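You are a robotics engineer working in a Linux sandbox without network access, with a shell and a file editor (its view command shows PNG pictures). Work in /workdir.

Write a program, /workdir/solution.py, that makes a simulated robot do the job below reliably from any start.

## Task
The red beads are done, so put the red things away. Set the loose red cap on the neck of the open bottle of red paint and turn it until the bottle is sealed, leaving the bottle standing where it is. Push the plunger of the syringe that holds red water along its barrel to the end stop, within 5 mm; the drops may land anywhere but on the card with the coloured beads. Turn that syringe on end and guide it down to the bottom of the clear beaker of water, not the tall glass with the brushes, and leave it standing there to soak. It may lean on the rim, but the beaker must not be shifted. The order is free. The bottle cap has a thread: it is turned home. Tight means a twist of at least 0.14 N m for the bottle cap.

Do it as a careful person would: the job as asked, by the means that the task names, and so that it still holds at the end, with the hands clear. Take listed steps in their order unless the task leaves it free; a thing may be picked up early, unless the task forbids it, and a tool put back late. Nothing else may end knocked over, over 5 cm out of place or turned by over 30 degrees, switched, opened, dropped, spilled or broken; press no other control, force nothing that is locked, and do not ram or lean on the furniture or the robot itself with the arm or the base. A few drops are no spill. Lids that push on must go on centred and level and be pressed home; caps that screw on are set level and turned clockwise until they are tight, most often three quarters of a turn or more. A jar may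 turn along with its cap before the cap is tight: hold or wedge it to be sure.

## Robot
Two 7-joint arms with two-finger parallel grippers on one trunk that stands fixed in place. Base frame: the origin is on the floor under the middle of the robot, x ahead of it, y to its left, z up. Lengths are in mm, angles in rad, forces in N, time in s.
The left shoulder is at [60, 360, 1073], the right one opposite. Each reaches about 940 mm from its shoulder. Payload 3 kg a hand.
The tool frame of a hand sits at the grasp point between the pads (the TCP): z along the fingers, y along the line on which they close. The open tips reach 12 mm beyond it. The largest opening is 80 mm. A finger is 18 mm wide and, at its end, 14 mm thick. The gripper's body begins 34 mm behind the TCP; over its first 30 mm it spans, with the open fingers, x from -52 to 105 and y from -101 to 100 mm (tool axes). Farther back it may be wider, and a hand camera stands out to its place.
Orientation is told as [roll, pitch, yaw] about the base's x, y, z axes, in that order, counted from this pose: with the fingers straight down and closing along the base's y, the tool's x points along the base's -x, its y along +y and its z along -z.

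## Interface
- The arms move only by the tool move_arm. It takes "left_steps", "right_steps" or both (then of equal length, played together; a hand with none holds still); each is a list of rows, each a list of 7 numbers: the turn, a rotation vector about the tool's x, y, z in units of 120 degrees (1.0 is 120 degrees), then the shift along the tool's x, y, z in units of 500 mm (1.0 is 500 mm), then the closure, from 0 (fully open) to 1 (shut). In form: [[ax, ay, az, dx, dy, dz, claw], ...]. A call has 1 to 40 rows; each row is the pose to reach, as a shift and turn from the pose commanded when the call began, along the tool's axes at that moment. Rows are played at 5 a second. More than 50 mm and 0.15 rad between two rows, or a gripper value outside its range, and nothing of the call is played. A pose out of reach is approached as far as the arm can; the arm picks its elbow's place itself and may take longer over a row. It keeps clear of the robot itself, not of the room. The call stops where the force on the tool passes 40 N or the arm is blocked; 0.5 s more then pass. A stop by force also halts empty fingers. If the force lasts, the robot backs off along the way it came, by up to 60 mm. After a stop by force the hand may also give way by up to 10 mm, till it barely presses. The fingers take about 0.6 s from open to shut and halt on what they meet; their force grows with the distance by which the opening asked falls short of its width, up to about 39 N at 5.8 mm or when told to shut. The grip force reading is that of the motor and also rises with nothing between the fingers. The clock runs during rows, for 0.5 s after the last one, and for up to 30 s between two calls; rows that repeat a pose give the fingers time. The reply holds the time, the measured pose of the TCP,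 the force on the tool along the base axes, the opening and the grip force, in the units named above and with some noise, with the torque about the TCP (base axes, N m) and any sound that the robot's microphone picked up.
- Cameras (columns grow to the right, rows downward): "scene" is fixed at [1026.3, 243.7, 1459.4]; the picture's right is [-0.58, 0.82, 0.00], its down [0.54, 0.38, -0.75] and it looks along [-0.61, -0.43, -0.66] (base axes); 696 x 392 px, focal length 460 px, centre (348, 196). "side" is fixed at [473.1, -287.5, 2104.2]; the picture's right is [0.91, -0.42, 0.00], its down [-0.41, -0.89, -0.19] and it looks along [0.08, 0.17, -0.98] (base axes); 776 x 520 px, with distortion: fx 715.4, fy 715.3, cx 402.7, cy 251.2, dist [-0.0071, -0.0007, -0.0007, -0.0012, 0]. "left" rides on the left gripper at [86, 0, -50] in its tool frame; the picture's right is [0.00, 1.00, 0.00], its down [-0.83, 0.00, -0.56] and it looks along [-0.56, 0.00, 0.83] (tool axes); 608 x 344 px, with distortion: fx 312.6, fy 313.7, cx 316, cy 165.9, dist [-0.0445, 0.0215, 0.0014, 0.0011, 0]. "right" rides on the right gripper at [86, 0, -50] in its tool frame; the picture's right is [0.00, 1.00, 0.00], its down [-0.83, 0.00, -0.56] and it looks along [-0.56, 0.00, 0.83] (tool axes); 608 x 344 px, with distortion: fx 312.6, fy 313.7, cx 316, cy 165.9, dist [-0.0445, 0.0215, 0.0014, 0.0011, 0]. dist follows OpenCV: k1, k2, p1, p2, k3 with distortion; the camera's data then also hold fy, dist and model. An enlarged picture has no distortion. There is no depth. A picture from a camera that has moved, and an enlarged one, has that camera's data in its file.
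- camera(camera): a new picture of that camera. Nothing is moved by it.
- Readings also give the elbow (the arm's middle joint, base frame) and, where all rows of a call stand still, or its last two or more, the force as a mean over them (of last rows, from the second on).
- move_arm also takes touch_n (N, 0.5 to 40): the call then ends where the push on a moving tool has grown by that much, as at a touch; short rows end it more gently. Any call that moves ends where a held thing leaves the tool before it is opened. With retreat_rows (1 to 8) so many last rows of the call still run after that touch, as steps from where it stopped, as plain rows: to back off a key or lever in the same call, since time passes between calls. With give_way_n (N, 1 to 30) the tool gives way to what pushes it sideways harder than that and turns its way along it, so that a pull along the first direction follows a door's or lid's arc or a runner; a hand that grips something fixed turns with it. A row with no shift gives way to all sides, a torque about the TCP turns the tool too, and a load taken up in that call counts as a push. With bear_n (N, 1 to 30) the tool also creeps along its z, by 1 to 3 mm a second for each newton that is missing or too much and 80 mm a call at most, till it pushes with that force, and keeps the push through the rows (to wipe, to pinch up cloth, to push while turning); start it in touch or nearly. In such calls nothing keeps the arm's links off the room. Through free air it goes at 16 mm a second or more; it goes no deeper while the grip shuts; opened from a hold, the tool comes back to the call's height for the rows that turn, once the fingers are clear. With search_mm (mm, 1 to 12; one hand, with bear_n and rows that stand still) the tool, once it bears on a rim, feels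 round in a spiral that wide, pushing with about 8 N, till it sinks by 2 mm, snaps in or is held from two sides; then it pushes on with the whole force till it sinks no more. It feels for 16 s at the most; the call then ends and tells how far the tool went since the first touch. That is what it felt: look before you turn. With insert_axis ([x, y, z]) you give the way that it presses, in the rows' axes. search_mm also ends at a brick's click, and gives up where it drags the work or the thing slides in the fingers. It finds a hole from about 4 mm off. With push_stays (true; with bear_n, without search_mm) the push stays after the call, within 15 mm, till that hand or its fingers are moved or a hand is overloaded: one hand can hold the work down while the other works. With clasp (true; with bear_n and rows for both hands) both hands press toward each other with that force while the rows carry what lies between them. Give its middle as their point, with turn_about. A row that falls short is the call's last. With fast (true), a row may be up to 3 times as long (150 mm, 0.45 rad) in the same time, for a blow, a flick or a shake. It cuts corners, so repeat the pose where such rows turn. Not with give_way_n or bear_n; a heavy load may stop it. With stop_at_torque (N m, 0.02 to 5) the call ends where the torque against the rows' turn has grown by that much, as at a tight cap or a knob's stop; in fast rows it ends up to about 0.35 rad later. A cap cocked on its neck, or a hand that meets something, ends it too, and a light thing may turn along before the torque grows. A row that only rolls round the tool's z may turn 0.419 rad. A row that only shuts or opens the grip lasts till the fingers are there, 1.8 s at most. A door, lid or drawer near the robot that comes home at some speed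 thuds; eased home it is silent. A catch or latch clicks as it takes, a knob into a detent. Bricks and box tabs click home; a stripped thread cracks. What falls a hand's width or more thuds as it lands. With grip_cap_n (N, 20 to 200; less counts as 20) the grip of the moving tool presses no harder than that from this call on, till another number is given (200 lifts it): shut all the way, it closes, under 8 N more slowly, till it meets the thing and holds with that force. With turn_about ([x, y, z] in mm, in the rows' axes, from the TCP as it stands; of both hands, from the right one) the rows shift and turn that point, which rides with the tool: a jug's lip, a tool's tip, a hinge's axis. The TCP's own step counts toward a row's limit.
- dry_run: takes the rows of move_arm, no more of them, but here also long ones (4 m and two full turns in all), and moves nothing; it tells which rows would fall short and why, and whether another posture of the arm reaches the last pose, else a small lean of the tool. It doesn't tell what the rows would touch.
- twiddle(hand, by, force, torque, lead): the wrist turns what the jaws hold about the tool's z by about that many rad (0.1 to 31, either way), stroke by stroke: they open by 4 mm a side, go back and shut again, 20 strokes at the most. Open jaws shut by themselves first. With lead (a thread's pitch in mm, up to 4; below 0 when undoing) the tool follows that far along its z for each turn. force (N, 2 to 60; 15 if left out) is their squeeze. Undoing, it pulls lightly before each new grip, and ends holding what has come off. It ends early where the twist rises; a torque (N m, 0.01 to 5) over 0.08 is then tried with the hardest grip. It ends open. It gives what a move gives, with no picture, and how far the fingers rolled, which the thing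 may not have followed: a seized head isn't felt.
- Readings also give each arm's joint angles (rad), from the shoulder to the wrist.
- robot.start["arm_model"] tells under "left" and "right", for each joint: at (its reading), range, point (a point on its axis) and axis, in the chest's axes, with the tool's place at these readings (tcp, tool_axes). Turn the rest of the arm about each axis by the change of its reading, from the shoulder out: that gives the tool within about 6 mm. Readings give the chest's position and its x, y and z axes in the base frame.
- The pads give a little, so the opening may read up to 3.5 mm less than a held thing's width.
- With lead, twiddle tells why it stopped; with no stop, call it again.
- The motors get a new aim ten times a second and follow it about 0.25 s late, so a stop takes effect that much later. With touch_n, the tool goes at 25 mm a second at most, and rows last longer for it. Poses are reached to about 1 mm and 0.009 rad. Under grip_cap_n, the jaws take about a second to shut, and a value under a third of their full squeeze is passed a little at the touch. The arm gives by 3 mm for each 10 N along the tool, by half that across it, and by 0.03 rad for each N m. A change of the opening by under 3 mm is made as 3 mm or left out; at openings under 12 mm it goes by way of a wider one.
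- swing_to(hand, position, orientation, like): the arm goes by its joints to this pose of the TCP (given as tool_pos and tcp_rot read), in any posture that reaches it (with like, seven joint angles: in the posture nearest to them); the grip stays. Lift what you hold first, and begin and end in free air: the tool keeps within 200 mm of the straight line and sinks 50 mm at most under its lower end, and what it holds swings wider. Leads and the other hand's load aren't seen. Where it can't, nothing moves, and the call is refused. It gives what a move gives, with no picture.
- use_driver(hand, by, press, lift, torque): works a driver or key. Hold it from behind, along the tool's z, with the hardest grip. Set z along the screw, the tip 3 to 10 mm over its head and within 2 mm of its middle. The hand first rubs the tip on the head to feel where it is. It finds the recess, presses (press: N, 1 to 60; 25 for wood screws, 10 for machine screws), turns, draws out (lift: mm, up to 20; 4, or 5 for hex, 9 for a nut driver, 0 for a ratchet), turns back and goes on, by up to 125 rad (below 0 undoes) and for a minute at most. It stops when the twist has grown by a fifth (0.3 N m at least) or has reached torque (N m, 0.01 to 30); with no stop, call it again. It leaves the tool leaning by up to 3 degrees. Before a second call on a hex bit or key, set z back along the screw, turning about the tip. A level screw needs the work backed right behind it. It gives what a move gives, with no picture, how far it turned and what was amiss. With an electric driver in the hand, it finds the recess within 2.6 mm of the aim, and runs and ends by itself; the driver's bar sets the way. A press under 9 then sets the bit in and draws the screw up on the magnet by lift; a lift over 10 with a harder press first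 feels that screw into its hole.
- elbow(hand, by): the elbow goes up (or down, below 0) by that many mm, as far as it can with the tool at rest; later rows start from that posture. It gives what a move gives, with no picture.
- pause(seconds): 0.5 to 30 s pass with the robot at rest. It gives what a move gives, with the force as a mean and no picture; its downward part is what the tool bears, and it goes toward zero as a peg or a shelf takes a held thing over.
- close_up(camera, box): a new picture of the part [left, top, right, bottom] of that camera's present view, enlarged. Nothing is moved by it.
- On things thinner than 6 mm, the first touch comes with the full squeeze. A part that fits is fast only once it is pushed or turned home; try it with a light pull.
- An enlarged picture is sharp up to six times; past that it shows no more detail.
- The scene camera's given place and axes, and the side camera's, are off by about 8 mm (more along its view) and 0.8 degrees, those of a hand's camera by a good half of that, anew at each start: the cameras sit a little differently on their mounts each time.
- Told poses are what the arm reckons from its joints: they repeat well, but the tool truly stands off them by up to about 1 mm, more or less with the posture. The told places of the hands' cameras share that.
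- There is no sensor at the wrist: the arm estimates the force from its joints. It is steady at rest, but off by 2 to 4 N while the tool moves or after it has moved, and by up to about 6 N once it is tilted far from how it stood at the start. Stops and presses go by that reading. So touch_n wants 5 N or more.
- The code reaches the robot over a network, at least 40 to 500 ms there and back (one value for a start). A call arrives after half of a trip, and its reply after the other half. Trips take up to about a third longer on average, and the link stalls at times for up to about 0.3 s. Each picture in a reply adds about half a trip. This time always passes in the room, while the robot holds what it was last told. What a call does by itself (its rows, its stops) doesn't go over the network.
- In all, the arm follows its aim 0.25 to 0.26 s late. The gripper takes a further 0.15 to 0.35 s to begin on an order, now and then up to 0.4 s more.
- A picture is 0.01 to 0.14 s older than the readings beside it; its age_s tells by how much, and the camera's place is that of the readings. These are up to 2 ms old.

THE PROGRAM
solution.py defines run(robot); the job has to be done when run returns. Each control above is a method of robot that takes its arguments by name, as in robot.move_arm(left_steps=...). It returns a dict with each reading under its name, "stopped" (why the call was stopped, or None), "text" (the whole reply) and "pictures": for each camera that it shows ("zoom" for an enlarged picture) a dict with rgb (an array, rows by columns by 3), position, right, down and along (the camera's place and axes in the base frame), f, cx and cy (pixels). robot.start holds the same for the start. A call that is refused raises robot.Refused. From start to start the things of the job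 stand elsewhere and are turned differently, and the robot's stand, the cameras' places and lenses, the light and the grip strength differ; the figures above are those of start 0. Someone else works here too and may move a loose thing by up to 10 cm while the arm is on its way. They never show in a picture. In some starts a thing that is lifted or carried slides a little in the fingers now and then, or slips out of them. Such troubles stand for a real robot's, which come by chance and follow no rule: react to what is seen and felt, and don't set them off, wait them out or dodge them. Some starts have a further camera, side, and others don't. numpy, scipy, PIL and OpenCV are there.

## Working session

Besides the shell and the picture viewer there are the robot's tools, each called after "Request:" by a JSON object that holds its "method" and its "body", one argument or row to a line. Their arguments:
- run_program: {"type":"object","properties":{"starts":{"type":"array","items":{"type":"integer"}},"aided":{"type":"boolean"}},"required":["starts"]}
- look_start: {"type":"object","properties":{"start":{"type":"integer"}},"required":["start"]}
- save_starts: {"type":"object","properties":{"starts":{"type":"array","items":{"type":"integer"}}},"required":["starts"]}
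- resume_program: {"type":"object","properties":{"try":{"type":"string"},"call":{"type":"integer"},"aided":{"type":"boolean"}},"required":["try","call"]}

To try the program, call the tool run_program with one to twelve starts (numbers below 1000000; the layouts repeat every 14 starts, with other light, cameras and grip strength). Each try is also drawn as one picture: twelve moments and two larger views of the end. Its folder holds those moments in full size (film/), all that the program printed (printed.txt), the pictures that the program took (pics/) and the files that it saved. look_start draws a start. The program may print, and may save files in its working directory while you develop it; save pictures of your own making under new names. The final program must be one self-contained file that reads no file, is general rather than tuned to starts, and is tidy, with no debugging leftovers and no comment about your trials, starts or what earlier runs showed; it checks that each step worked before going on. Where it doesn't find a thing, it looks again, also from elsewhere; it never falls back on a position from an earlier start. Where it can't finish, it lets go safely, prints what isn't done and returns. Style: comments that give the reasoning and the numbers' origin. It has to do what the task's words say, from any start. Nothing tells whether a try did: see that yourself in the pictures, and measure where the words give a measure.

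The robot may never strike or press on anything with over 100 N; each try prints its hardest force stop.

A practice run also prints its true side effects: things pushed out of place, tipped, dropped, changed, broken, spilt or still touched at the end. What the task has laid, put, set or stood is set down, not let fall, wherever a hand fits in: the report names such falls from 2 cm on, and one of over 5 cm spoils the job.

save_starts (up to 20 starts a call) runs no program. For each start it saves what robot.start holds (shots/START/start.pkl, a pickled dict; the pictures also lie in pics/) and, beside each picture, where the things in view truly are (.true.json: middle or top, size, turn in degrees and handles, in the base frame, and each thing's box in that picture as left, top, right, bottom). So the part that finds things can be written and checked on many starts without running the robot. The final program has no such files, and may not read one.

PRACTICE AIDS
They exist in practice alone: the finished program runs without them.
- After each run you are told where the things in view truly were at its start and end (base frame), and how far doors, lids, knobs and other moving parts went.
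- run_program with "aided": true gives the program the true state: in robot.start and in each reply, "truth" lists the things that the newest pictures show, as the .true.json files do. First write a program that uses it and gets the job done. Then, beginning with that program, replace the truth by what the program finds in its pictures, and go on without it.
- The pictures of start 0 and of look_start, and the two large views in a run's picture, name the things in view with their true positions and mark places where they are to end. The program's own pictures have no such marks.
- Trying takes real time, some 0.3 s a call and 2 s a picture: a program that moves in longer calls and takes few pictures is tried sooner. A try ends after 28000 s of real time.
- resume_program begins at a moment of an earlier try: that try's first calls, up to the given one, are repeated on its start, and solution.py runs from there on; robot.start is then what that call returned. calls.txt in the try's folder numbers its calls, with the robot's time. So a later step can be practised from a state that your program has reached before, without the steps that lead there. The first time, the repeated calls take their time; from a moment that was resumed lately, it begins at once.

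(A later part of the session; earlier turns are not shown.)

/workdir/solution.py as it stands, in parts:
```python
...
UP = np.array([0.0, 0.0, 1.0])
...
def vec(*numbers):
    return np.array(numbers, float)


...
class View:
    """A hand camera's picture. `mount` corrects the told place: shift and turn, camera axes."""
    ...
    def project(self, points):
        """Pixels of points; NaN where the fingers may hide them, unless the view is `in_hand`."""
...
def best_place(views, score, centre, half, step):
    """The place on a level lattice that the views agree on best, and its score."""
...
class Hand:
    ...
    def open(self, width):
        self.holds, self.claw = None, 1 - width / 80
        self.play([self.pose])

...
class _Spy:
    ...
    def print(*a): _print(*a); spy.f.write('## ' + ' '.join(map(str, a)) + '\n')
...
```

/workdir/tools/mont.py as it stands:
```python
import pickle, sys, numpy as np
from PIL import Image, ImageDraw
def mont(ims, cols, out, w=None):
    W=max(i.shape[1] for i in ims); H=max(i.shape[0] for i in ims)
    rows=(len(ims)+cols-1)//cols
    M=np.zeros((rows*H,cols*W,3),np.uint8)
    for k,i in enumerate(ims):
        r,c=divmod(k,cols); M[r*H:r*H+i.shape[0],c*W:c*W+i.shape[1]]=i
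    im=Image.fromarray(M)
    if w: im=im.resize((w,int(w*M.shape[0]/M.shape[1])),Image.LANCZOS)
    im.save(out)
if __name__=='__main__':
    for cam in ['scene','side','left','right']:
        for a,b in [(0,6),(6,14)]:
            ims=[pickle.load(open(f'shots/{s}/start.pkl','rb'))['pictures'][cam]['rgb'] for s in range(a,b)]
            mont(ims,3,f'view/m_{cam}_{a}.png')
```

```bash
cd /workdir && tools/lg runs/012_start21 | grep -v "look cam" | cut -c1-200 | sed -n '24,110p'
```

```text
37 attempt>take>pick>grasp>shut r [619.8,-150.4,774.7] [-0.005,0.003,0.396] F[-1.0,0.0,-2.9] Tz0.09 w26.8 cap(621,-150,768,-90,0)
38 attempt>seat_cap>sight_neck>travel r [619.1,-151.3,918.3] [0.002,0.005,0.396] F[-1.8,-0.7,-3.3] Tz0.03 w26.8 cap(620,-151,912,-90,0)
39 attempt>seat_cap>sight_neck>travel r [561.6,-6.3,918.6] [-0.005,0.0,0.974] F[-0.6,-1.4,-2.8] Tz0.24 w26.8 cap(562,-6,912,-57,0)
40 attempt>seat_cap>sight_neck>travel r [561.6,-6.4,903.3] [0.003,0.0,0.972] F[-0.1,-1.2,-0.5] Tz-0.08 w26.8 cap(562,-6,897,-57,0)
42 attempt>seat_cap>sight_neck r [561.9,-4.9,902.5] [0.0,0.002,-2.582] F[-1.7,-1.2,-1.4] Tz-0.01 w26.8 cap(562,-5,896,99,0)
43 attempt>seat_cap>sight_neck r [560.8,-3.4,902.3] [0.003,-0.002,-2.168] F[-1.0,-1.0,-0.1] Tz0.1 w26.8 cap(561,-4,896,123,1)
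45 attempt>seat_cap>settle r [562.3,-3.1,889.8] [0.005,-0.002,-2.17] F[-1.3,0.4,-1.6] Tz0.12 w26.8 cap(563,-3,884,123,1)
46 attempt>seat_cap>settle r [562.5,-3.4,889.6] [-0.005,-0.005,-2.169] F[-1.4,-0.1,-1.6] Tz0.12 w26.8 cap(563,-4,883,123,0)
47 attempt>seat_cap>settle r [562.3,-3.5,889.7] [-0.006,0.004,-2.169] F[-1.1,-0.6,-1.2] Tz0.08 w26.8 
48 attempt>seat_cap>settle r [562.4,-3.5,889.6] [-0.006,0.004,-2.169] F[-1.0,-0.6,-1.4] Tz0.1 w26.8 
49 attempt>seat_cap>settle r [561.5,-4.0,888.7] [0.003,-0.003,-2.169] F[-1.2,-1.1,-1.2] Tz0.2 w26.8 cap(562,-4,882,123,1)
50 attempt>seat_cap>touch r [562.0,-3.1,884.0] [0.003,-0.003,-2.169] F[-1.5,-0.4,-0.4] Tz0.18 w26.8 {'touch_n': 6} TOUCH5 cap(562,-3,878,123,1)
51 attempt>seat_cap r [562.3,-3.2,874.9] [0.005,-0.005,-2.168] F[-4.1,-1.7,11.0] Tz0.1 w26.8 {'bear_n': 10} bot(563,-4,815,153,1) cap(563,-3,869,123,1)
53 attempt>tighten>tighten>stroke>press r [562.0,-3.4,874.8] [0.005,-0.002,-2.168] F[-3.3,-2.0,15.0] Tz0.11 w26.8 cap(563,-4,869,123,1)
54 attempt>tighten>tighten>stroke>press r [563.1,-2.6,874.9] [0.007,0.0,-2.168] F[-4.1,-1.9,20.5] Tz0.01 w26.8 cap(564,-3,869,123,1)
55 attempt>tighten>tighten>stroke>press r [563.2,-2.4,874.9] [0.007,0.002,-2.168] F[-5.1,-3.0,26.3] Tz0.06 w26.8 
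56 attempt>tighten>tighten>stroke>press r [563.6,-1.9,874.9] [0.009,0.005,-2.168] F[-5.2,-3.3,32.4] Tz0.14 w26.8 bot(564,-4,815,153,2) cap(564,-2,869,123,2)
57 attempt>tighten>tighten>stroke>press r [564.5,-2.0,874.8] [0.012,0.01,-2.168] F[-4.2,-3.6,37.9] Tz0.13 w26.8 bot(564,-3,815,153,2) cap(565,-2,869,123,2)
58 attempt>tighten>tighten>stroke>press r [565.7,-1.6,874.7] [0.012,0.009,-2.168] F[-2.9,1.0,0.6] Tz0.09 w26.8 stopped in row 1 (right hand): the force on the tool passed its limit at 41 N (the readin
59 attempt>tighten>tighten>stroke>press r [565.5,-1.3,874.7] [0.015,0.011,-2.168] F[-3.8,-0.4,6.4] Tz0.08 w26.8 stops so far: 1,the hardest at 41 N bot(566,-3,815,153,2)
60 attempt>tighten>tighten>stroke>press r [566.3,-0.9,874.8] [0.012,0.009,-2.168] F[-4.9,-0.7,12.3] Tz0.03 w26.8 stops so far: 1,the hardest at 41 N bot(566,-3,816,153,2) cap(567,-1,869,123,2)
61 attempt>tighten>tighten>stroke>press r [566.6,0.1,874.8] [0.016,0.011,-2.168] F[-4.8,-1.4,18.0] Tz0.03 w26.8 stops so far: 1,the hardest at 41 N bot(566,-2,816,153,3) cap(567,0,869,123,3)
62 attempt>tighten>tighten>stroke>press r [567.0,0.8,874.7] [0.016,0.016,-2.168] F[-4.9,-2.0,25.7] Tz-0.03 w26.8 stops so far: 1,the hardest at 41 N cap(567,1,869,123,3)
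63 attempt>tighten>tighten>stroke>press r [567.5,1.3,874.7] [0.016,0.017,-2.168] F[-5.0,-1.8,29.8] Tz-0.02 w26.8 stops so far: 1,the hardest at 41 N bot(567,-2,816,153,3) cap(568,1,869,123,3)
64 attempt>tighten>tighten>stroke>press r [567.9,1.9,874.9] [0.017,0.021,-2.166] F[-5.4,-1.7,35.3] Tz0.0 w26.8 stops so far: 1,the hardest at 41 N bot(567,-1,816,153,4) cap(568,1,869,123,4)
65 attempt>tighten>tighten>stroke>press r [568.4,2.1,874.7] [0.021,0.023,-2.167] F[-1.7,0.0,3.2] Tz0.13 w26.9 stopped in row 1 (right hand): the force on the tool passed its limit at 43 N (the reading
66 attempt>tighten>tighten>stroke>press r [568.7,1.8,874.4] [0.019,0.021,-2.168] F[-2.9,-0.8,9.1] Tz0.11 w26.8 stops so far: 2,the hardest at 43 N bot(568,-1,816,153,4)
67 attempt>tighten>tighten>stroke>press r [569.4,2.7,874.5] [0.019,0.023,-2.166] F[-3.4,-1.2,15.0] Tz0.15 w26.8 stops so far: 2,the hardest at 43 N cap(570,2,869,123,4)
68 attempt>tighten>tighten>stroke>press r [569.7,3.1,874.5] [0.019,0.026,-2.166] F[-3.5,-1.0,21.1] Tz0.15 w26.8 stops so far: 2,the hardest at 43 N cap(570,3,869,123,4)
69 attempt>tighten>tighten>stroke>press r [569.9,4.4,874.5] [0.023,0.028,-2.166] F[-3.3,-0.8,26.5] Tz0.19 w26.8 stops so far: 2,the hardest at 43 N bot(568,0,816,153,5) cap(570,4,869,123,5)
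70 attempt>tighten>tighten>stroke>press r [570.6,5.1,874.6] [0.022,0.032,-2.166] F[-3.5,-0.4,32.8] Tz0.1 w26.8 stops so far: 2,the hardest at 43 N bot(569,0,816,153,5) cap(571,5,869,123,5)
71 attempt>tighten>tighten>stroke>press r [570.9,5.8,874.5] [0.026,0.037,-2.165] F[-3.2,-0.1,38.8] Tz0.11 w26.8 stops so far: 2,the hardest at 43 N bot(569,1,816,153,6) cap(571,6,869,123,6)
72 attempt>tighten>tighten>stroke>press r [573.2,4.8,874.2] [0.023,0.042,-2.362] F[-1.7,0.6,3.7] Tz0.1 w26.8 stopped in row 2 (right hand): the force on the tool passed its limit at 41 N (the readings
74 attempt>tighten>tighten>stroke>press r [573.6,5.0,874.2] [0.021,0.04,-2.362] F[-3.1,0.2,9.2] Tz-0.02 w26.8 stops so far: 3,the hardest at 43 N
75 attempt>tighten>tighten>stroke>press r [573.7,5.7,874.0] [0.024,0.04,-2.361] F[-2.8,-0.8,15.8] Tz-0.05 w26.8 stops so far: 3,the hardest at 43 N bot(571,1,816,153,6)
76 attempt>tighten>tighten>stroke>press r [574.0,6.2,874.1] [0.024,0.044,-2.362] F[-2.5,-0.5,21.4] Tz-0.06 w26.8 stops so far: 3,the hardest at 43 N bot(571,1,816,153,7) cap(575,6,869,112,6)
77 attempt>tighten>tighten>stroke>press r [574.9,7.7,873.7] [0.024,0.047,-2.361] F[-2.4,-0.1,27.2] Tz0.04 w26.8 stops so far: 3,the hardest at 43 N bot(572,2,816,153,7) cap(575,7,869,112,7)
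78 attempt>tighten>tighten>stroke>press r [575.7,8.5,873.6] [0.024,0.05,-2.361] F[-2.2,-0.1,32.4] Tz-0.02 w26.8 stops so far: 3,the hardest at 43 N bot(572,2,817,153,8) cap(576,8,869,112,8)
79 attempt>tighten>tighten>stroke>press r [576.5,9.1,873.7] [0.026,0.056,-2.362] F[-1.8,1.1,37.8] Tz0.05 w26.8 stops so far: 3,the hardest at 43 N cap(577,9,869,112,8)
80 attempt>tighten>tighten>stroke>press r [578.4,8.2,873.4] [0.021,0.064,-2.559] F[-0.4,-1.2,6.8] Tz-0.07 w26.9 stopped in row 2 (right hand): the force on the tool passed its limit at 41 N (the readi
82 attempt>tighten>tighten>stroke>press r [578.5,8.7,873.3] [0.023,0.061,-2.557] F[-1.1,-1.6,10.8] Tz-0.07 w26.9 stops so far: 4,the hardest at 43 N
83 attempt>tighten>tighten>stroke>press r [579.4,9.4,873.2] [0.025,0.063,-2.559] F[-1.7,-1.7,15.9] Tz0.04 w26.9 stops so far: 4,the hardest at 43 N bot(575,3,817,153,9) cap(580,9,869,101,9)
84 attempt>tighten>tighten>stroke>press r [580.7,9.5,873.3] [0.025,0.066,-2.557] F[-1.9,-1.4,20.7] Tz0.09 w26.9 stops so far: 4,the hardest at 43 N bot(575,3,817,153,10) cap(581,10,869,101,9)
85 attempt>tighten>tighten>stroke>press r [580.7,10.3,873.1] [0.026,0.07,-2.557] F[-1.7,-1.4,25.6] Tz0.13 w26.9 stops so far: 4,the hardest at 43 N cap(581,10,869,101,10)
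86 attempt>tighten>tighten>stroke>press r [582.0,11.6,872.9] [0.026,0.075,-2.557] F[-1.5,-1.0,30.8] Tz0.12 w26.9 stops so far: 4,the hardest at 43 N bot(576,4,817,153,11) cap(582,11,869,101,11)
87 attempt>tighten>tighten>stroke>press r [582.9,12.0,872.8] [0.026,0.079,-2.557] F[-0.4,-0.9,34.9] Tz0.04 w26.9 stops so far: 4,the hardest at 43 N cap(583,12,869,102,11)
88 attempt>tighten>tighten>stroke>press r [583.6,12.3,872.6] [0.026,0.084,-2.557] F[0.4,-0.4,38.9] Tz0.05 w26.9 stops so far: 4,the hardest at 43 N bot(577,4,817,153,12) cap(584,12,869,102,12)
89 attempt>tighten>tighten>stroke>press r [585.8,11.3,871.5] [0.015,0.089,-2.759] F[1.8,-0.8,38.0] Tz0.04 w27.2 stops so far: 4,the hardest at 43 N bot(578,4,817,152,12) cap(586,11,869,91,12)
91 attempt>tighten>tighten>stroke>press r [586.1,10.3,870.1] [0.002,0.086,-2.958] F[0.9,-2.0,38.6] Tz0.26 w27.6 stops so far: 4,the hardest at 43 N bot(578,3,817,152,12) cap(587,10,869,80,12)
93 attempt>tighten>tighten>stroke>press r [586.8,9.8,870.1] [0.0,0.086,-2.971] F[-1.4,0.5,4.1] Tz0.0 w27.7 stopped in row 2 (right hand): the force on the tool passed its limit at 40 N (the readings a
94 attempt>tighten>tighten>stroke>press r [587.2,10.1,870.0] [0.0,0.084,-2.971] F[-2.7,0.4,10.6] Tz-0.13 w27.7 stops so far: 5,the hardest at 43 N
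95 attempt>tighten>tighten>stroke>press r [587.9,11.0,869.8] [0.005,0.084,-2.971] F[-2.7,-0.5,16.4] Tz-0.04 w27.7 stops so far: 5,the hardest at 43 N bot(580,4,817,154,13) cap(588,11,869,80,12)
96 attempt>tighten>tighten>stroke>press r [588.9,11.5,869.5] [0.005,0.089,-2.972] F[-1.6,-0.9,22.5] Tz-0.05 w27.7 stops so far: 5,the hardest at 43 N cap(589,12,869,80,13)
97 attempt>tighten>tighten>stroke>press r [589.8,12.4,869.8] [0.007,0.089,-2.971] F[-1.2,-1.1,27.8] Tz-0.01 w27.7 stops so far: 5,the hardest at 43 N bot(581,4,817,154,14) cap(590,12,868,80,13)
98 attempt>tighten>tighten>stroke>press r [590.9,12.8,869.5] [0.005,0.092,-2.971] F[-1.6,-0.8,32.2] Tz-0.04 w27.7 stops so far: 5,the hardest at 43 N bot(581,5,817,154,14) cap(592,13,868,81,14)
99 attempt>tighten>tighten>stroke>press r [591.4,13.0,869.4] [0.005,0.096,-2.971] F[-0.9,-0.5,35.9] Tz0.01 w27.8 stops so far: 5,the hardest at 43 N bot(582,5,817,155,15)
100 attempt>tighten>tighten>stroke>press r [593.4,14.1,869.2] [0.007,0.094,-2.971] F[-3.7,0.4,6.8] Tz-0.15 w27.8 stopped in row 1 (right hand): the force on the tool passed its limit at 40 N (the read
101 attempt>tighten>tighten>stroke>press r [593.7,14.5,869.2] [0.009,0.094,-2.971] F[-3.8,-0.1,11.0] Tz-0.1 w27.8 stops so far: 6,the hardest at 43 N cap(594,15,868,82,15)
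102 attempt>tighten>tighten>stroke>press r [594.7,15.0,868.8] [0.009,0.096,-2.971] F[-2.7,-0.4,15.5] Tz-0.07 w27.8 stops so far: 6,the hardest at 43 N bot(584,6,817,155,16) cap(595,15,868,82,16)
103 attempt>tighten>tighten>stroke>press r [595.2,15.3,868.7] [0.01,0.1,-2.971] F[-2.0,-0.3,20.5] Tz-0.01 w27.8 stops so far: 6,the hardest at 43 N cap(596,16,868,82,16)
104 attempt>tighten>tighten>stroke>press r [595.9,15.6,868.8] [0.009,0.101,-2.971] F[-2.0,0.4,25.6] Tz0.12 w27.8 stops so far: 6,the hardest at 43 N bot(584,6,817,155,17) cap(597,16,868,82,17)
105 attempt>tighten>tighten>stroke>press r [596.7,16.5,868.5] [0.011,0.104,-2.969] F[-1.4,0.1,30.4] Tz0.01 w27.8 stops so far: 6,the hardest at 43 N bot(585,7,817,156,18) cap(598,17,867,83,17)
106 attempt>tighten>tighten>stroke>press r [598.1,16.9,868.3] [0.01,0.108,-2.971] F[-0.4,0.3,36.0] Tz-0.01 w27.9 stops so far: 6,the hardest at 43 N bot(586,7,817,156,18) cap(599,17,867,83,18)
107 attempt>tighten>tighten>stroke>release_cap>press r [598.3,16.9,868.3] [0.01,0.108,-2.969] F[-0.4,0.4,30.2] Tz0.05 w27.9 stops so far: 6,the hardest at 43 N cap(599,17,867,84,18)
108 attempt>tighten>tighten>stroke>release_cap>press r [598.1,16.7,868.3] [0.009,0.11,-2.969] F[-0.4,0.6,25.1] Tz0.04 w27.9 stops so far: 6,the hardest at 43 N bot(585,7,817,156,18)
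109 attempt>tighten>tighten>stroke>release_cap>press r [598.4,16.5,868.3] [0.007,0.106,-2.969] F[-1.1,1.0,19.9] Tz0.01 w27.9 stops so far: 6,the hardest at 43 N bot(586,7,817,156,18)
110 attempt>tighten>tighten>stroke>release_cap>press r [598.1,16.1,868.6] [0.007,0.106,-2.969] F[-1.1,1.3,14.3] Tz-0.02 w27.9 stops so far: 6,the hardest at 43 N bot(585,7,817,156,18) cap(599,16,867,8
111 attempt>tighten>tighten>stroke>release_cap>press r [598.1,16.3,868.5] [0.007,0.106,-2.969] F[-1.3,0.9,13.0] Tz0.0 w27.9 stops so far: 6,the hardest at 43 N cap(599,17,867,84,18)
112 attempt>tighten>tighten>stroke>release_cap>open r [598.4,16.2,868.2] [0.009,0.105,-2.969] F[-3.4,1.5,-0.9] Tz-0.06 w45.9 stops so far: 6,the hardest at 43 N bot(568,-5,816,157,3) cap(565,-5,869,82
113 attempt>tighten>tighten>regrip>settle r [595.4,16.3,869.7] [-0.002,-0.009,-2.969] F[-1.2,1.0,-0.4] Tz-0.09 w45.9 stops so far: 6,the hardest at 43 N bot(571,-4,815,157,0) cap(571,-4,868,82,0)
114 attempt>tighten>tighten>regrip>settle r [597.5,16.1,873.3] [-0.002,-0.007,-2.969] F[-2.8,0.5,-0.5] Tz0.07 w45.9 stops so far: 6,the hardest at 43 N
115 attempt>tighten>tighten>regrip>settle r [597.4,15.9,873.8] [0.004,0.0,-2.969] F[-2.2,-0.3,0.3] Tz0.11 w45.9 stops so far: 6,the hardest at 43 N
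116 attempt>tighten>tighten>regrip>settle r [598.4,15.2,874.0] [0.004,0.0,-2.969] F[-2.7,-0.1,-0.4] Tz0.18 w45.9 stops so far: 6,the hardest at 43 N
117 attempt>tighten>tighten>regrip>settle r [598.7,16.2,874.7] [-0.004,0.004,-2.969] F[-2.7,0.3,0.9] Tz0.14 w45.9 stops so far: 6,the hardest at 43 N
118 attempt>tighten>tighten>regrip>settle r [598.3,16.3,875.0] [-0.007,-0.002,-2.171] F[0.0,-0.7,0.0] Tz0.16 w45.9 stops so far: 6,the hardest at 43 N
119 attempt>tighten>tighten>regrip>grasp>shut r [598.2,16.6,874.8] [-0.007,-0.002,-2.174] F[-0.3,-0.9,0.0] Tz0.14 w0.0 stops so far: 6,the hardest at 43 N
120 attempt>tighten>tighten>regrip>grasp>open r [598.2,16.6,874.8] [-0.007,-0.002,-2.174] F[-0.3,-1.0,0.1] Tz0.13 w15.0 stops so far: 6,the hardest at 43 N
## the right hand closed to 0.0 mm, not on the cap
121 attempt>clear_hands>park>travel l [449.5,420.1,1129.7] [0.002,0.002,0.003] F[-1.9,0.2,-0.7] Tz-0.08 w80.0 stops so far: 6,the hardest at 43 N
122 attempt>clear_hands r [598.0,16.3,915.4] [-0.007,0.0,-2.173] F[-1.8,-0.9,-0.5] Tz0.09 w15.0 stops so far: 6,the hardest at 43 N
123 attempt>clear_hands>park>travel r [498.6,-273.5,1058.8] [-0.003,0.0,1.365] F[-1.9,-0.9,-1.7] Tz0.14 w15.0 stops so far: 6,the hardest at 43 N
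124 attempt>clear_hands>park>travel r [450.6,-420.2,1131.0] [-0.003,0.002,-0.005] F[-1.7,-0.4,-2.6] Tz0.17 w15.0 stops so far: 6,the hardest at 43 N
125 attempt>take>pick>find>travel r [542.8,-177.1,1028.3] [0.003,0.002,0.366] F[-1.7,-0.4,-2.2] Tz0.19 w15.0 stops so far: 6,the hardest at 43 N
127 attempt>take>pick>find>travel r [594.8,-226.9,1029.2] [0.001,-0.002,1.258] F[-0.4,-0.5,-2.3] Tz0.16 w15.0 stops so far: 6,the hardest at 43 N
129 attempt>take>pick>find>travel r [550.4,-109.3,1028.3] [-0.002,-0.005,-0.545] F[-1.0,-1.4,-2.6] Tz0.18 w15.0 stops so far: 6,the hardest at 43 N
131 attempt>take>pick>find>survey>travel l [479.4,240.3,1101.7] [-0.001,-0.003,0.004] F[-1.2,0.2,0.0] Tz-0.07 w80.0 stops so far: 6,the hardest at 43 N
133 attempt>take>pick>find>survey>travel l [619.5,179.4,1051.0] [-0.003,-0.002,1.098] F[-1.3,1.3,0.1] Tz-0.19 w80.0 stops so far: 6,the hardest at 43 N
```

```bash
cd /workdir && tools/lg runs/012_start26 | grep -v "survey" | cut -c1-420 | sed -n '8,34p'; echo; tools/lg runs/012_start23 | grep -v "survey" | cut -c1-200 | head -12
```

```text
30 attempt>take>pick>look cam right
31 attempt>take>pick>settle r [569.8,-249.7,788.8] [-0.002,0.005,0.202] F[-1.3,0.0,0.8] Tz0.09 w46.0 
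32 attempt>take>pick>touch r [569.8,-250.8,772.5] [-0.002,0.005,0.202] F[-1.4,1.5,2.0] Tz0.23 w46.0 {'touch_n': 5} TOUCH10 
33 attempt>take>pick>settle r [570.1,-249.4,775.1] [-0.005,-0.007,0.201] F[-0.9,-0.6,-0.1] Tz0.14 w46.0 
34 attempt>take>pick>settle r [570.1,-249.3,775.2] [0.002,-0.003,0.203] F[-0.6,-0.8,0.3] Tz0.15 w46.0 
35 attempt>take>pick>settle r [569.1,-250.1,774.8] [0.002,-0.003,0.201] F[-0.9,0.9,0.9] Tz0.1 w46.0 
36 attempt>take>pick>settle r [570.1,-249.9,775.1] [-0.002,0.003,0.201] F[-0.9,0.6,0.8] Tz0.14 w46.0 
37 attempt>take>pick>grasp>shut r [570.1,-249.9,775.2] [-0.002,0.003,0.201] F[-0.7,0.3,0.6] Tz0.11 w26.7 
38 attempt>seat_cap>sight_neck>travel r [569.7,-249.1,920.0] [-0.002,0.003,0.201] F[-1.3,0.3,0.5] Tz-0.01 w0.0 stopped in row 5 (right hand): the held thing left the tool; the commanded pose is now the measured one heard: thud | stopped in row 5 (right hand): the held thing left the tool; the commanded pose is now the measured one cap(575,-252,774,-101,91)
## the cap slipped out of the right hand
39 attempt>clear_hands>park>travel l [449.2,420.8,1129.9] [-0.002,0.002,0.002] F[0.4,-0.6,0.4] Tz0.02 w80.0 cap(575,-252,774,-101,90)
40 attempt>clear_hands r [569.3,-249.4,960.1] [-0.002,0.003,0.201] F[0.0,1.6,0.1] Tz0.15 w0.0 
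41 attempt>clear_hands>park>travel r [450.5,-420.0,1129.9] [0.002,0.0,0.004] F[0.7,2.0,0.8] Tz0.01 w0.0 
42 attempt>take>pick>find>travel r [492.2,-266.0,1028.8] [-0.002,0.002,0.211] F[0.3,0.9,-1.0] Tz0.22 w0.0 
43 attempt>take>pick>find>look cam right
44 attempt>take>pick>find>travel r [534.9,-321.0,1029.9] [0.0,0.002,1.119] F[-1.7,1.4,0.2] Tz0.12 w0.0 
45 attempt>take>pick>find>look cam right
46 attempt>take>pick>find>travel r [507.7,-198.1,1029.8] [0.0,0.005,-0.695] F[0.4,-0.8,0.2] Tz0.13 w0.0 
47 attempt>take>pick>find>look cam right
70 attempt>take>pick>find>travel r [491.5,-265.9,1030.0] [-0.003,0.0,0.217] F[0.0,1.6,2.1] Tz0.23 w0.0 
71 attempt>take>pick>find>look cam right
72 attempt>take>pick>find>travel r [534.8,-320.9,1029.6] [0.009,0.002,1.113] F[-1.5,1.1,0.6] Tz0.18 w0.0 
73 attempt>take>pick>find>look cam right
74 attempt>take>pick>find>travel r [507.9,-198.9,1028.9] [-0.002,-0.009,-0.691] F[0.3,-1.1,0.8] Tz0.13 w0.0 
75 attempt>take>pick>find>look cam right
98 attempt>take>pick>find>travel r [491.5,-267.2,1028.7] [-0.004,0.002,0.209] F[-1.1,0.8,0.5] Tz0.18 w0.0 
99 attempt>take>pick>find>look cam right

23 attempt>take>pick>find>travel r [490.8,-268.8,1030.8] [0.002,-0.002,0.21] F[-0.8,-0.4,-1.3] Tz-0.03 w80.0 
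24 attempt>take>pick>find>look cam right
25 attempt>take>pick>find>travel r [533.8,-321.8,1029.0] [-0.004,0.005,1.117] F[-1.0,0.6,-0.8] Tz0.03 w80.0 
26 attempt>take>pick>find>look cam right
27 attempt>take>pick>find>travel r [507.1,-199.9,1030.5] [0.002,-0.002,-0.693] F[1.3,-1.6,-1.2] Tz0.07 w80.0 
28 attempt>take>pick>find>look cam right
51 attempt>take>pick>find>travel r [491.9,-268.7,1029.6] [0.002,0.002,0.21] F[-0.3,-0.1,-0.7] Tz0.0 w80.0 
52 attempt>take>pick>find>look cam right
53 attempt>take>pick>find>travel r [533.8,-320.8,1029.2] [-0.007,0.003,1.109] F[0.1,0.5,-1.1] Tz-0.05 w80.0 
54 attempt>take>pick>find>look cam right
55 attempt>take>pick>find>travel r [507.6,-201.2,1030.3] [0.002,0.0,-0.692] F[0.4,-1.1,-1.7] Tz0.08 w80.0 
56 attempt>take>pick>find>look cam right
```

```bash
cd /workdir && cat > dev/t_cap1.py <<'EOF'
import pickle, sys, numpy as np
sys.path.insert(0,'/workdir'); sys.path.insert(0,'/workdir/tools')
from solution import *
from mont import mont
ims=[]
for r in sys.argv[1:]:
    S=[s for s in pickle.load(open(r+'/shots.pkl','rb')) if s['where'].endswith('find>look')][:3]
    for s in S:
        v=View(s['pic'],s['mount']); c=vec(*s['T']['cap'][:2],s['table'])
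        p,sc=best_place([v],cap_score,c,6,0.5); p2,e=best_place([v],cap_edge,p,3,0.15)
        print(r,s['n'],(p-c).round(1),round(sc,2),(p2-c).round(1),round(e,2),s['table'])
        u=v.project(c+8*UP).astype(int)
        im=s['pic']['rgb'][u[1]-30:u[1]+30,u[0]-30:u[0]+30]
        print(im[30,30],im[5,5])
        ims.append(cv2.resize(im,None,fx=6,fy=6,interpolation=cv2.INTER_CUBIC))
mont(ims,3,'view/caps.png')
EOF
python3 dev/t_cap1.py runs/012_start23 runs/012_start26; cat runs/008_start1/printed.txt | cut -c1-200 | head -80
```

```text
runs/012_start23 24 [-1.  -0.5  0. ] 0.98 [0.  0.1 0. ] 0.16 759.254245553275
[195  52  56] [152  95 111]
runs/012_start23 26 [-1.5 -2.   0. ] 0.87 [-0.1  0.2  0. ] 0.15 759.254245553275
[187  70  76] [162 111 132]
runs/012_start23 28 [ 0.  -0.5  0. ] 0.98 [0.3 0.1 0. ] 0.15 759.254245553275
[181  46  49] [170 119 138]
runs/012_start26 24 [-0.5 -0.5  0. ] 0.91 [-0.  -0.1  0. ] 0.2 760.2719140323095
[149  50  53] [100  67  86]
runs/012_start26 43 [-1.5 -0.5  0. ] 0.58 [1.5 0.7 0. ] 0.12 759.5
[95  9 21] [97 62 80]
runs/012_start26 45 [-5. -6.  0.] 0.38 [-4.2 -3.   0. ] 0.06 759.5
[93  9 10] [124  99 122]
t=30.7 right pos=[557.0, -127.7, 875.0] rot=[-0.002, 0.002, -0.002] F=[-0.2, -0.8, -0.5] T=[0.05, 0.04, 0.02] w=40.5 gf=0.0 q=[0.634, 0.311, -0.192, 2.227, 0.101, 0.614, 0.368] 
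t=35.3 right pos=[554.2, -129.4, 870.5] rot=[0.002, 0.003, 2.506] F=[0.7, -0.3, 0.0] T=[0.03, 0.07, 0.01] w=40.5 gf=0.0 q=[0.208, 0.314, 0.223, 2.239, -0.129, 0.599, -1.977] 
   !! short by 5.1 
t=36.5 right pos=[555.2, -128.6, 876.1] rot=[-0.002, -0.005, 2.496] F=[-0.3, -2.2, -0.7] T=[0.09, 0.05, 0.05] w=40.5 gf=0.0 q=[0.202, 0.305, 0.23, 2.234, -0.11, 0.614, -1.983] 
open     t=36.5 p=[555.2, -128.6, 876.1] r=[-0.002, -0.005, 2.496] F=[-0.3, -2.2, -0.7] T=[0.09, 0.05, 0.05] bot=[557.0, -128.0],177.0,tilt0,870.0 rel=175.0 
t=38.0 right pos=[555.4, -128.9, 875.9] rot=[0.0, -0.005, 2.496] F=[0.0, -1.7, -0.4] T=[0.04, 0.07, 0.03] w=26.5 gf=43.9 q=[0.202, 0.305, 0.23, 2.234, -0.112, 0.614, -1.983] 
grip     t=38.0 p=[555.4, -128.9, 875.9] r=[0.0, -0.005, 2.496] F=[0.0, -1.7, -0.4] T=[0.04, 0.07, 0.03] bot=[556.0, -129.0],176.0,tilt1,871.0 rel=174.0 
press    t=39.0 p=[555.8, -128.5, 876.1] r=[0.001, -0.005, 2.496] F=[-1.0, -1.7, 5.6] T=[-0.06, 0.19, 0.02] bot=[556.0, -129.0],176.0,tilt1,870.0 rel=174.0 
press    t=40.0 p=[556.0, -128.4, 876.0] r=[0.001, -0.005, 2.496] F=[-1.3, -1.5, 11.5] T=[-0.1, 0.3, 0.02] bot=[556.0, -129.0],176.0,tilt0,870.0 rel=174.0 
press    t=41.0 p=[556.3, -128.1, 875.7] r=[0.001, -0.004, 2.496] F=[-2.3, -1.6, 17.1] T=[-0.13, 0.27, 0.02] bot=[557.0, -128.0],176.0,tilt0,870.0 rel=174.0 
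press    t=42.1 p=[556.4, -128.1, 875.6] r=[-0.002, 0.0, 2.496] F=[-4.1, -2.4, 24.6] T=[-0.04, 0.29, 0.02] bot=[557.0, -128.0],176.0,tilt0,870.0 rel=174.0 
press    t=43.1 p=[556.4, -128.0, 875.6] r=[-0.004, 0.002, 2.496] F=[-4.4, -4.6, 28.6] T=[-0.06, 0.26, 0.04] bot=[557.0, -128.0],176.0,tilt0,870.0 rel=174.0 
press    t=44.2 p=[556.5, -128.0, 875.6] r=[-0.004, 0.002, 2.496] F=[-4.2, -4.3, 28.7] T=[-0.09, 0.27, 0.03] bot=[557.0, -128.0],176.0,tilt0,870.0 rel=174.0 
press    t=45.2 p=[556.5, -128.0, 875.5] r=[-0.005, 0.003, 2.496] F=[-3.4, -3.5, 30.3] T=[-0.07, 0.23, 0.02] bot=[557.0, -128.0],176.0,tilt0,870.0 rel=174.0 
press    t=46.2 p=[556.5, -127.9, 875.5] r=[-0.005, 0.003, 2.496] F=[-2.9, -3.3, 29.9] T=[-0.09, 0.26, 0.02] bot=[557.0, -128.0],176.0,tilt0,870.0 rel=174.0 
turn     t=47.5 p=[556.5, -127.9, 875.3] r=[-0.012, 0.007, 2.349] F=[-1.6, -2.0, 32.0] T=[-0.12, 0.16, 0.03] bot=[557.0, -128.0],176.0,tilt0,870.0 rel=183.0 
turn     t=48.7 p=[556.6, -127.9, 875.2] r=[-0.012, 0.005, 2.199] F=[-1.1, -1.2, 29.7] T=[-0.2, 0.29, 0.07] bot=[557.0, -128.0],176.0,tilt0,870.0 rel=192.0 
turn     t=49.9 p=[556.8, -127.6, 875.1] r=[-0.014, 0.004, 2.049] F=[-1.1, -1.9, 31.3] T=[-0.25, 0.23, 0.15] bot=[557.0, -128.0],176.0,tilt0,870.0 rel=200.0 
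turn     t=51.3 p=[556.9, -127.6, 875.0] r=[-0.014, -0.002, 1.897] F=[-1.3, -2.2, 30.9] T=[-0.18, 0.17, -0.01] bot=[557.0, -128.0],176.0,tilt0,870.0 rel=209.0 
turn     t=52.6 p=[557.0, -127.5, 874.9] r=[-0.012, -0.003, 1.747] F=[-3.2, -1.7, 31.1] T=[0.08, 0.08, 0.03] bot=[557.0, -128.0],176.0,tilt0,870.0 rel=217.0 
turn     t=53.8 p=[557.1, -127.5, 874.8] r=[-0.014, -0.005, 1.599] F=[2.0, -2.0, 30.3] T=[0.03, 0.15, 0.05] bot=[557.0, -128.0],176.0,tilt0,870.0 rel=226.0 
turn     t=55.2 p=[557.1, -127.5, 874.7] r=[-0.012, -0.01, 1.447] F=[1.9, -2.2, 28.2] T=[-0.09, 0.02, -0.06] bot=[557.0, -128.0],176.0,tilt0,870.0 rel=235.0 
turn     t=56.5 p=[557.3, -127.5, 874.6] r=[-0.01, -0.011, 1.302] F=[-3.8, -2.2, 32.9] T=[-0.16, 0.02, -0.03] bot=[557.0, -128.0],176.0,tilt0,870.0 rel=243.0 
turn     t=57.7 p=[557.2, -127.7, 874.5] r=[-0.012, -0.012, 1.151] F=[3.0, -0.7, 28.5] T=[-0.11, 0.12, 0.09] bot=[557.0, -128.0],176.0,tilt0,870.0 rel=252.0 
turn     t=59.0 p=[557.1, -127.3, 874.4] r=[-0.009, -0.016, 1.0] F=[-1.0, -1.5, 33.6] T=[-0.23, 0.17, 0.14] bot=[557.0, -128.0],174.0,tilt0,870.0 rel=258.0 
turn     t=60.2 p=[556.9, -127.5, 874.4] r=[-0.007, -0.014, 0.852] F=[1.6, -3.6, 31.6] T=[-0.11, 0.3, 0.06] bot=[556.0, -128.0],166.0,tilt0,870.0 rel=259.0 
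turn     t=61.4 p=[557.3, -126.9, 874.3] r=[-0.004, -0.015, 0.703] F=[0.4, 0.6, 29.9] T=[-0.03, -0.21, 0.19] bot=[557.0, -127.0],158.0,tilt0,870.0 rel=259.0 
turn     t=62.6 p=[557.5, -127.0, 874.3] r=[-0.002, -0.016, 0.557] F=[0.4, -0.2, 29.9] T=[-0.02, -0.05, 0.22] bot=[557.0, -127.0],149.0,tilt0,870.0 rel=259.0 
turn     t=64.0 p=[557.2, -127.3, 874.3] r=[0.0, -0.018, 0.405] F=[-0.7, -4.4, 32.7] T=[-0.16, -0.07, 0.29] bot=[557.0, -127.0],141.0,tilt0,870.0 rel=259.0 
ease     t=65.0 p=[556.9, -127.4, 874.3] r=[0.0, -0.016, 0.399] F=[3.8, 0.3, 13.8] T=[-0.08, -0.21, 0.2] bot=[556.0, -127.0],141.0,tilt0,870.0 rel=260.0 
t=66.8 right pos=[556.7, -127.0, 874.4] rot=[0.002, -0.016, 0.399] F=[-0.1, -0.3, -0.7] T=[0.0, -0.1, 0.09] w=39.4 gf=0.1 q=[0.576, 0.304, -0.134, 2.239, 0.073, 0.586, -0.012] 
open     t=66.8 p=[556.7, -127.0, 874.4] r=[0.002, -0.016, 0.399] F=[-0.1, -0.3, -0.7] T=[0.0, -0.1, 0.09] bot=[556.0, -127.0],141.0,tilt0,870.0 rel=260.0 
```

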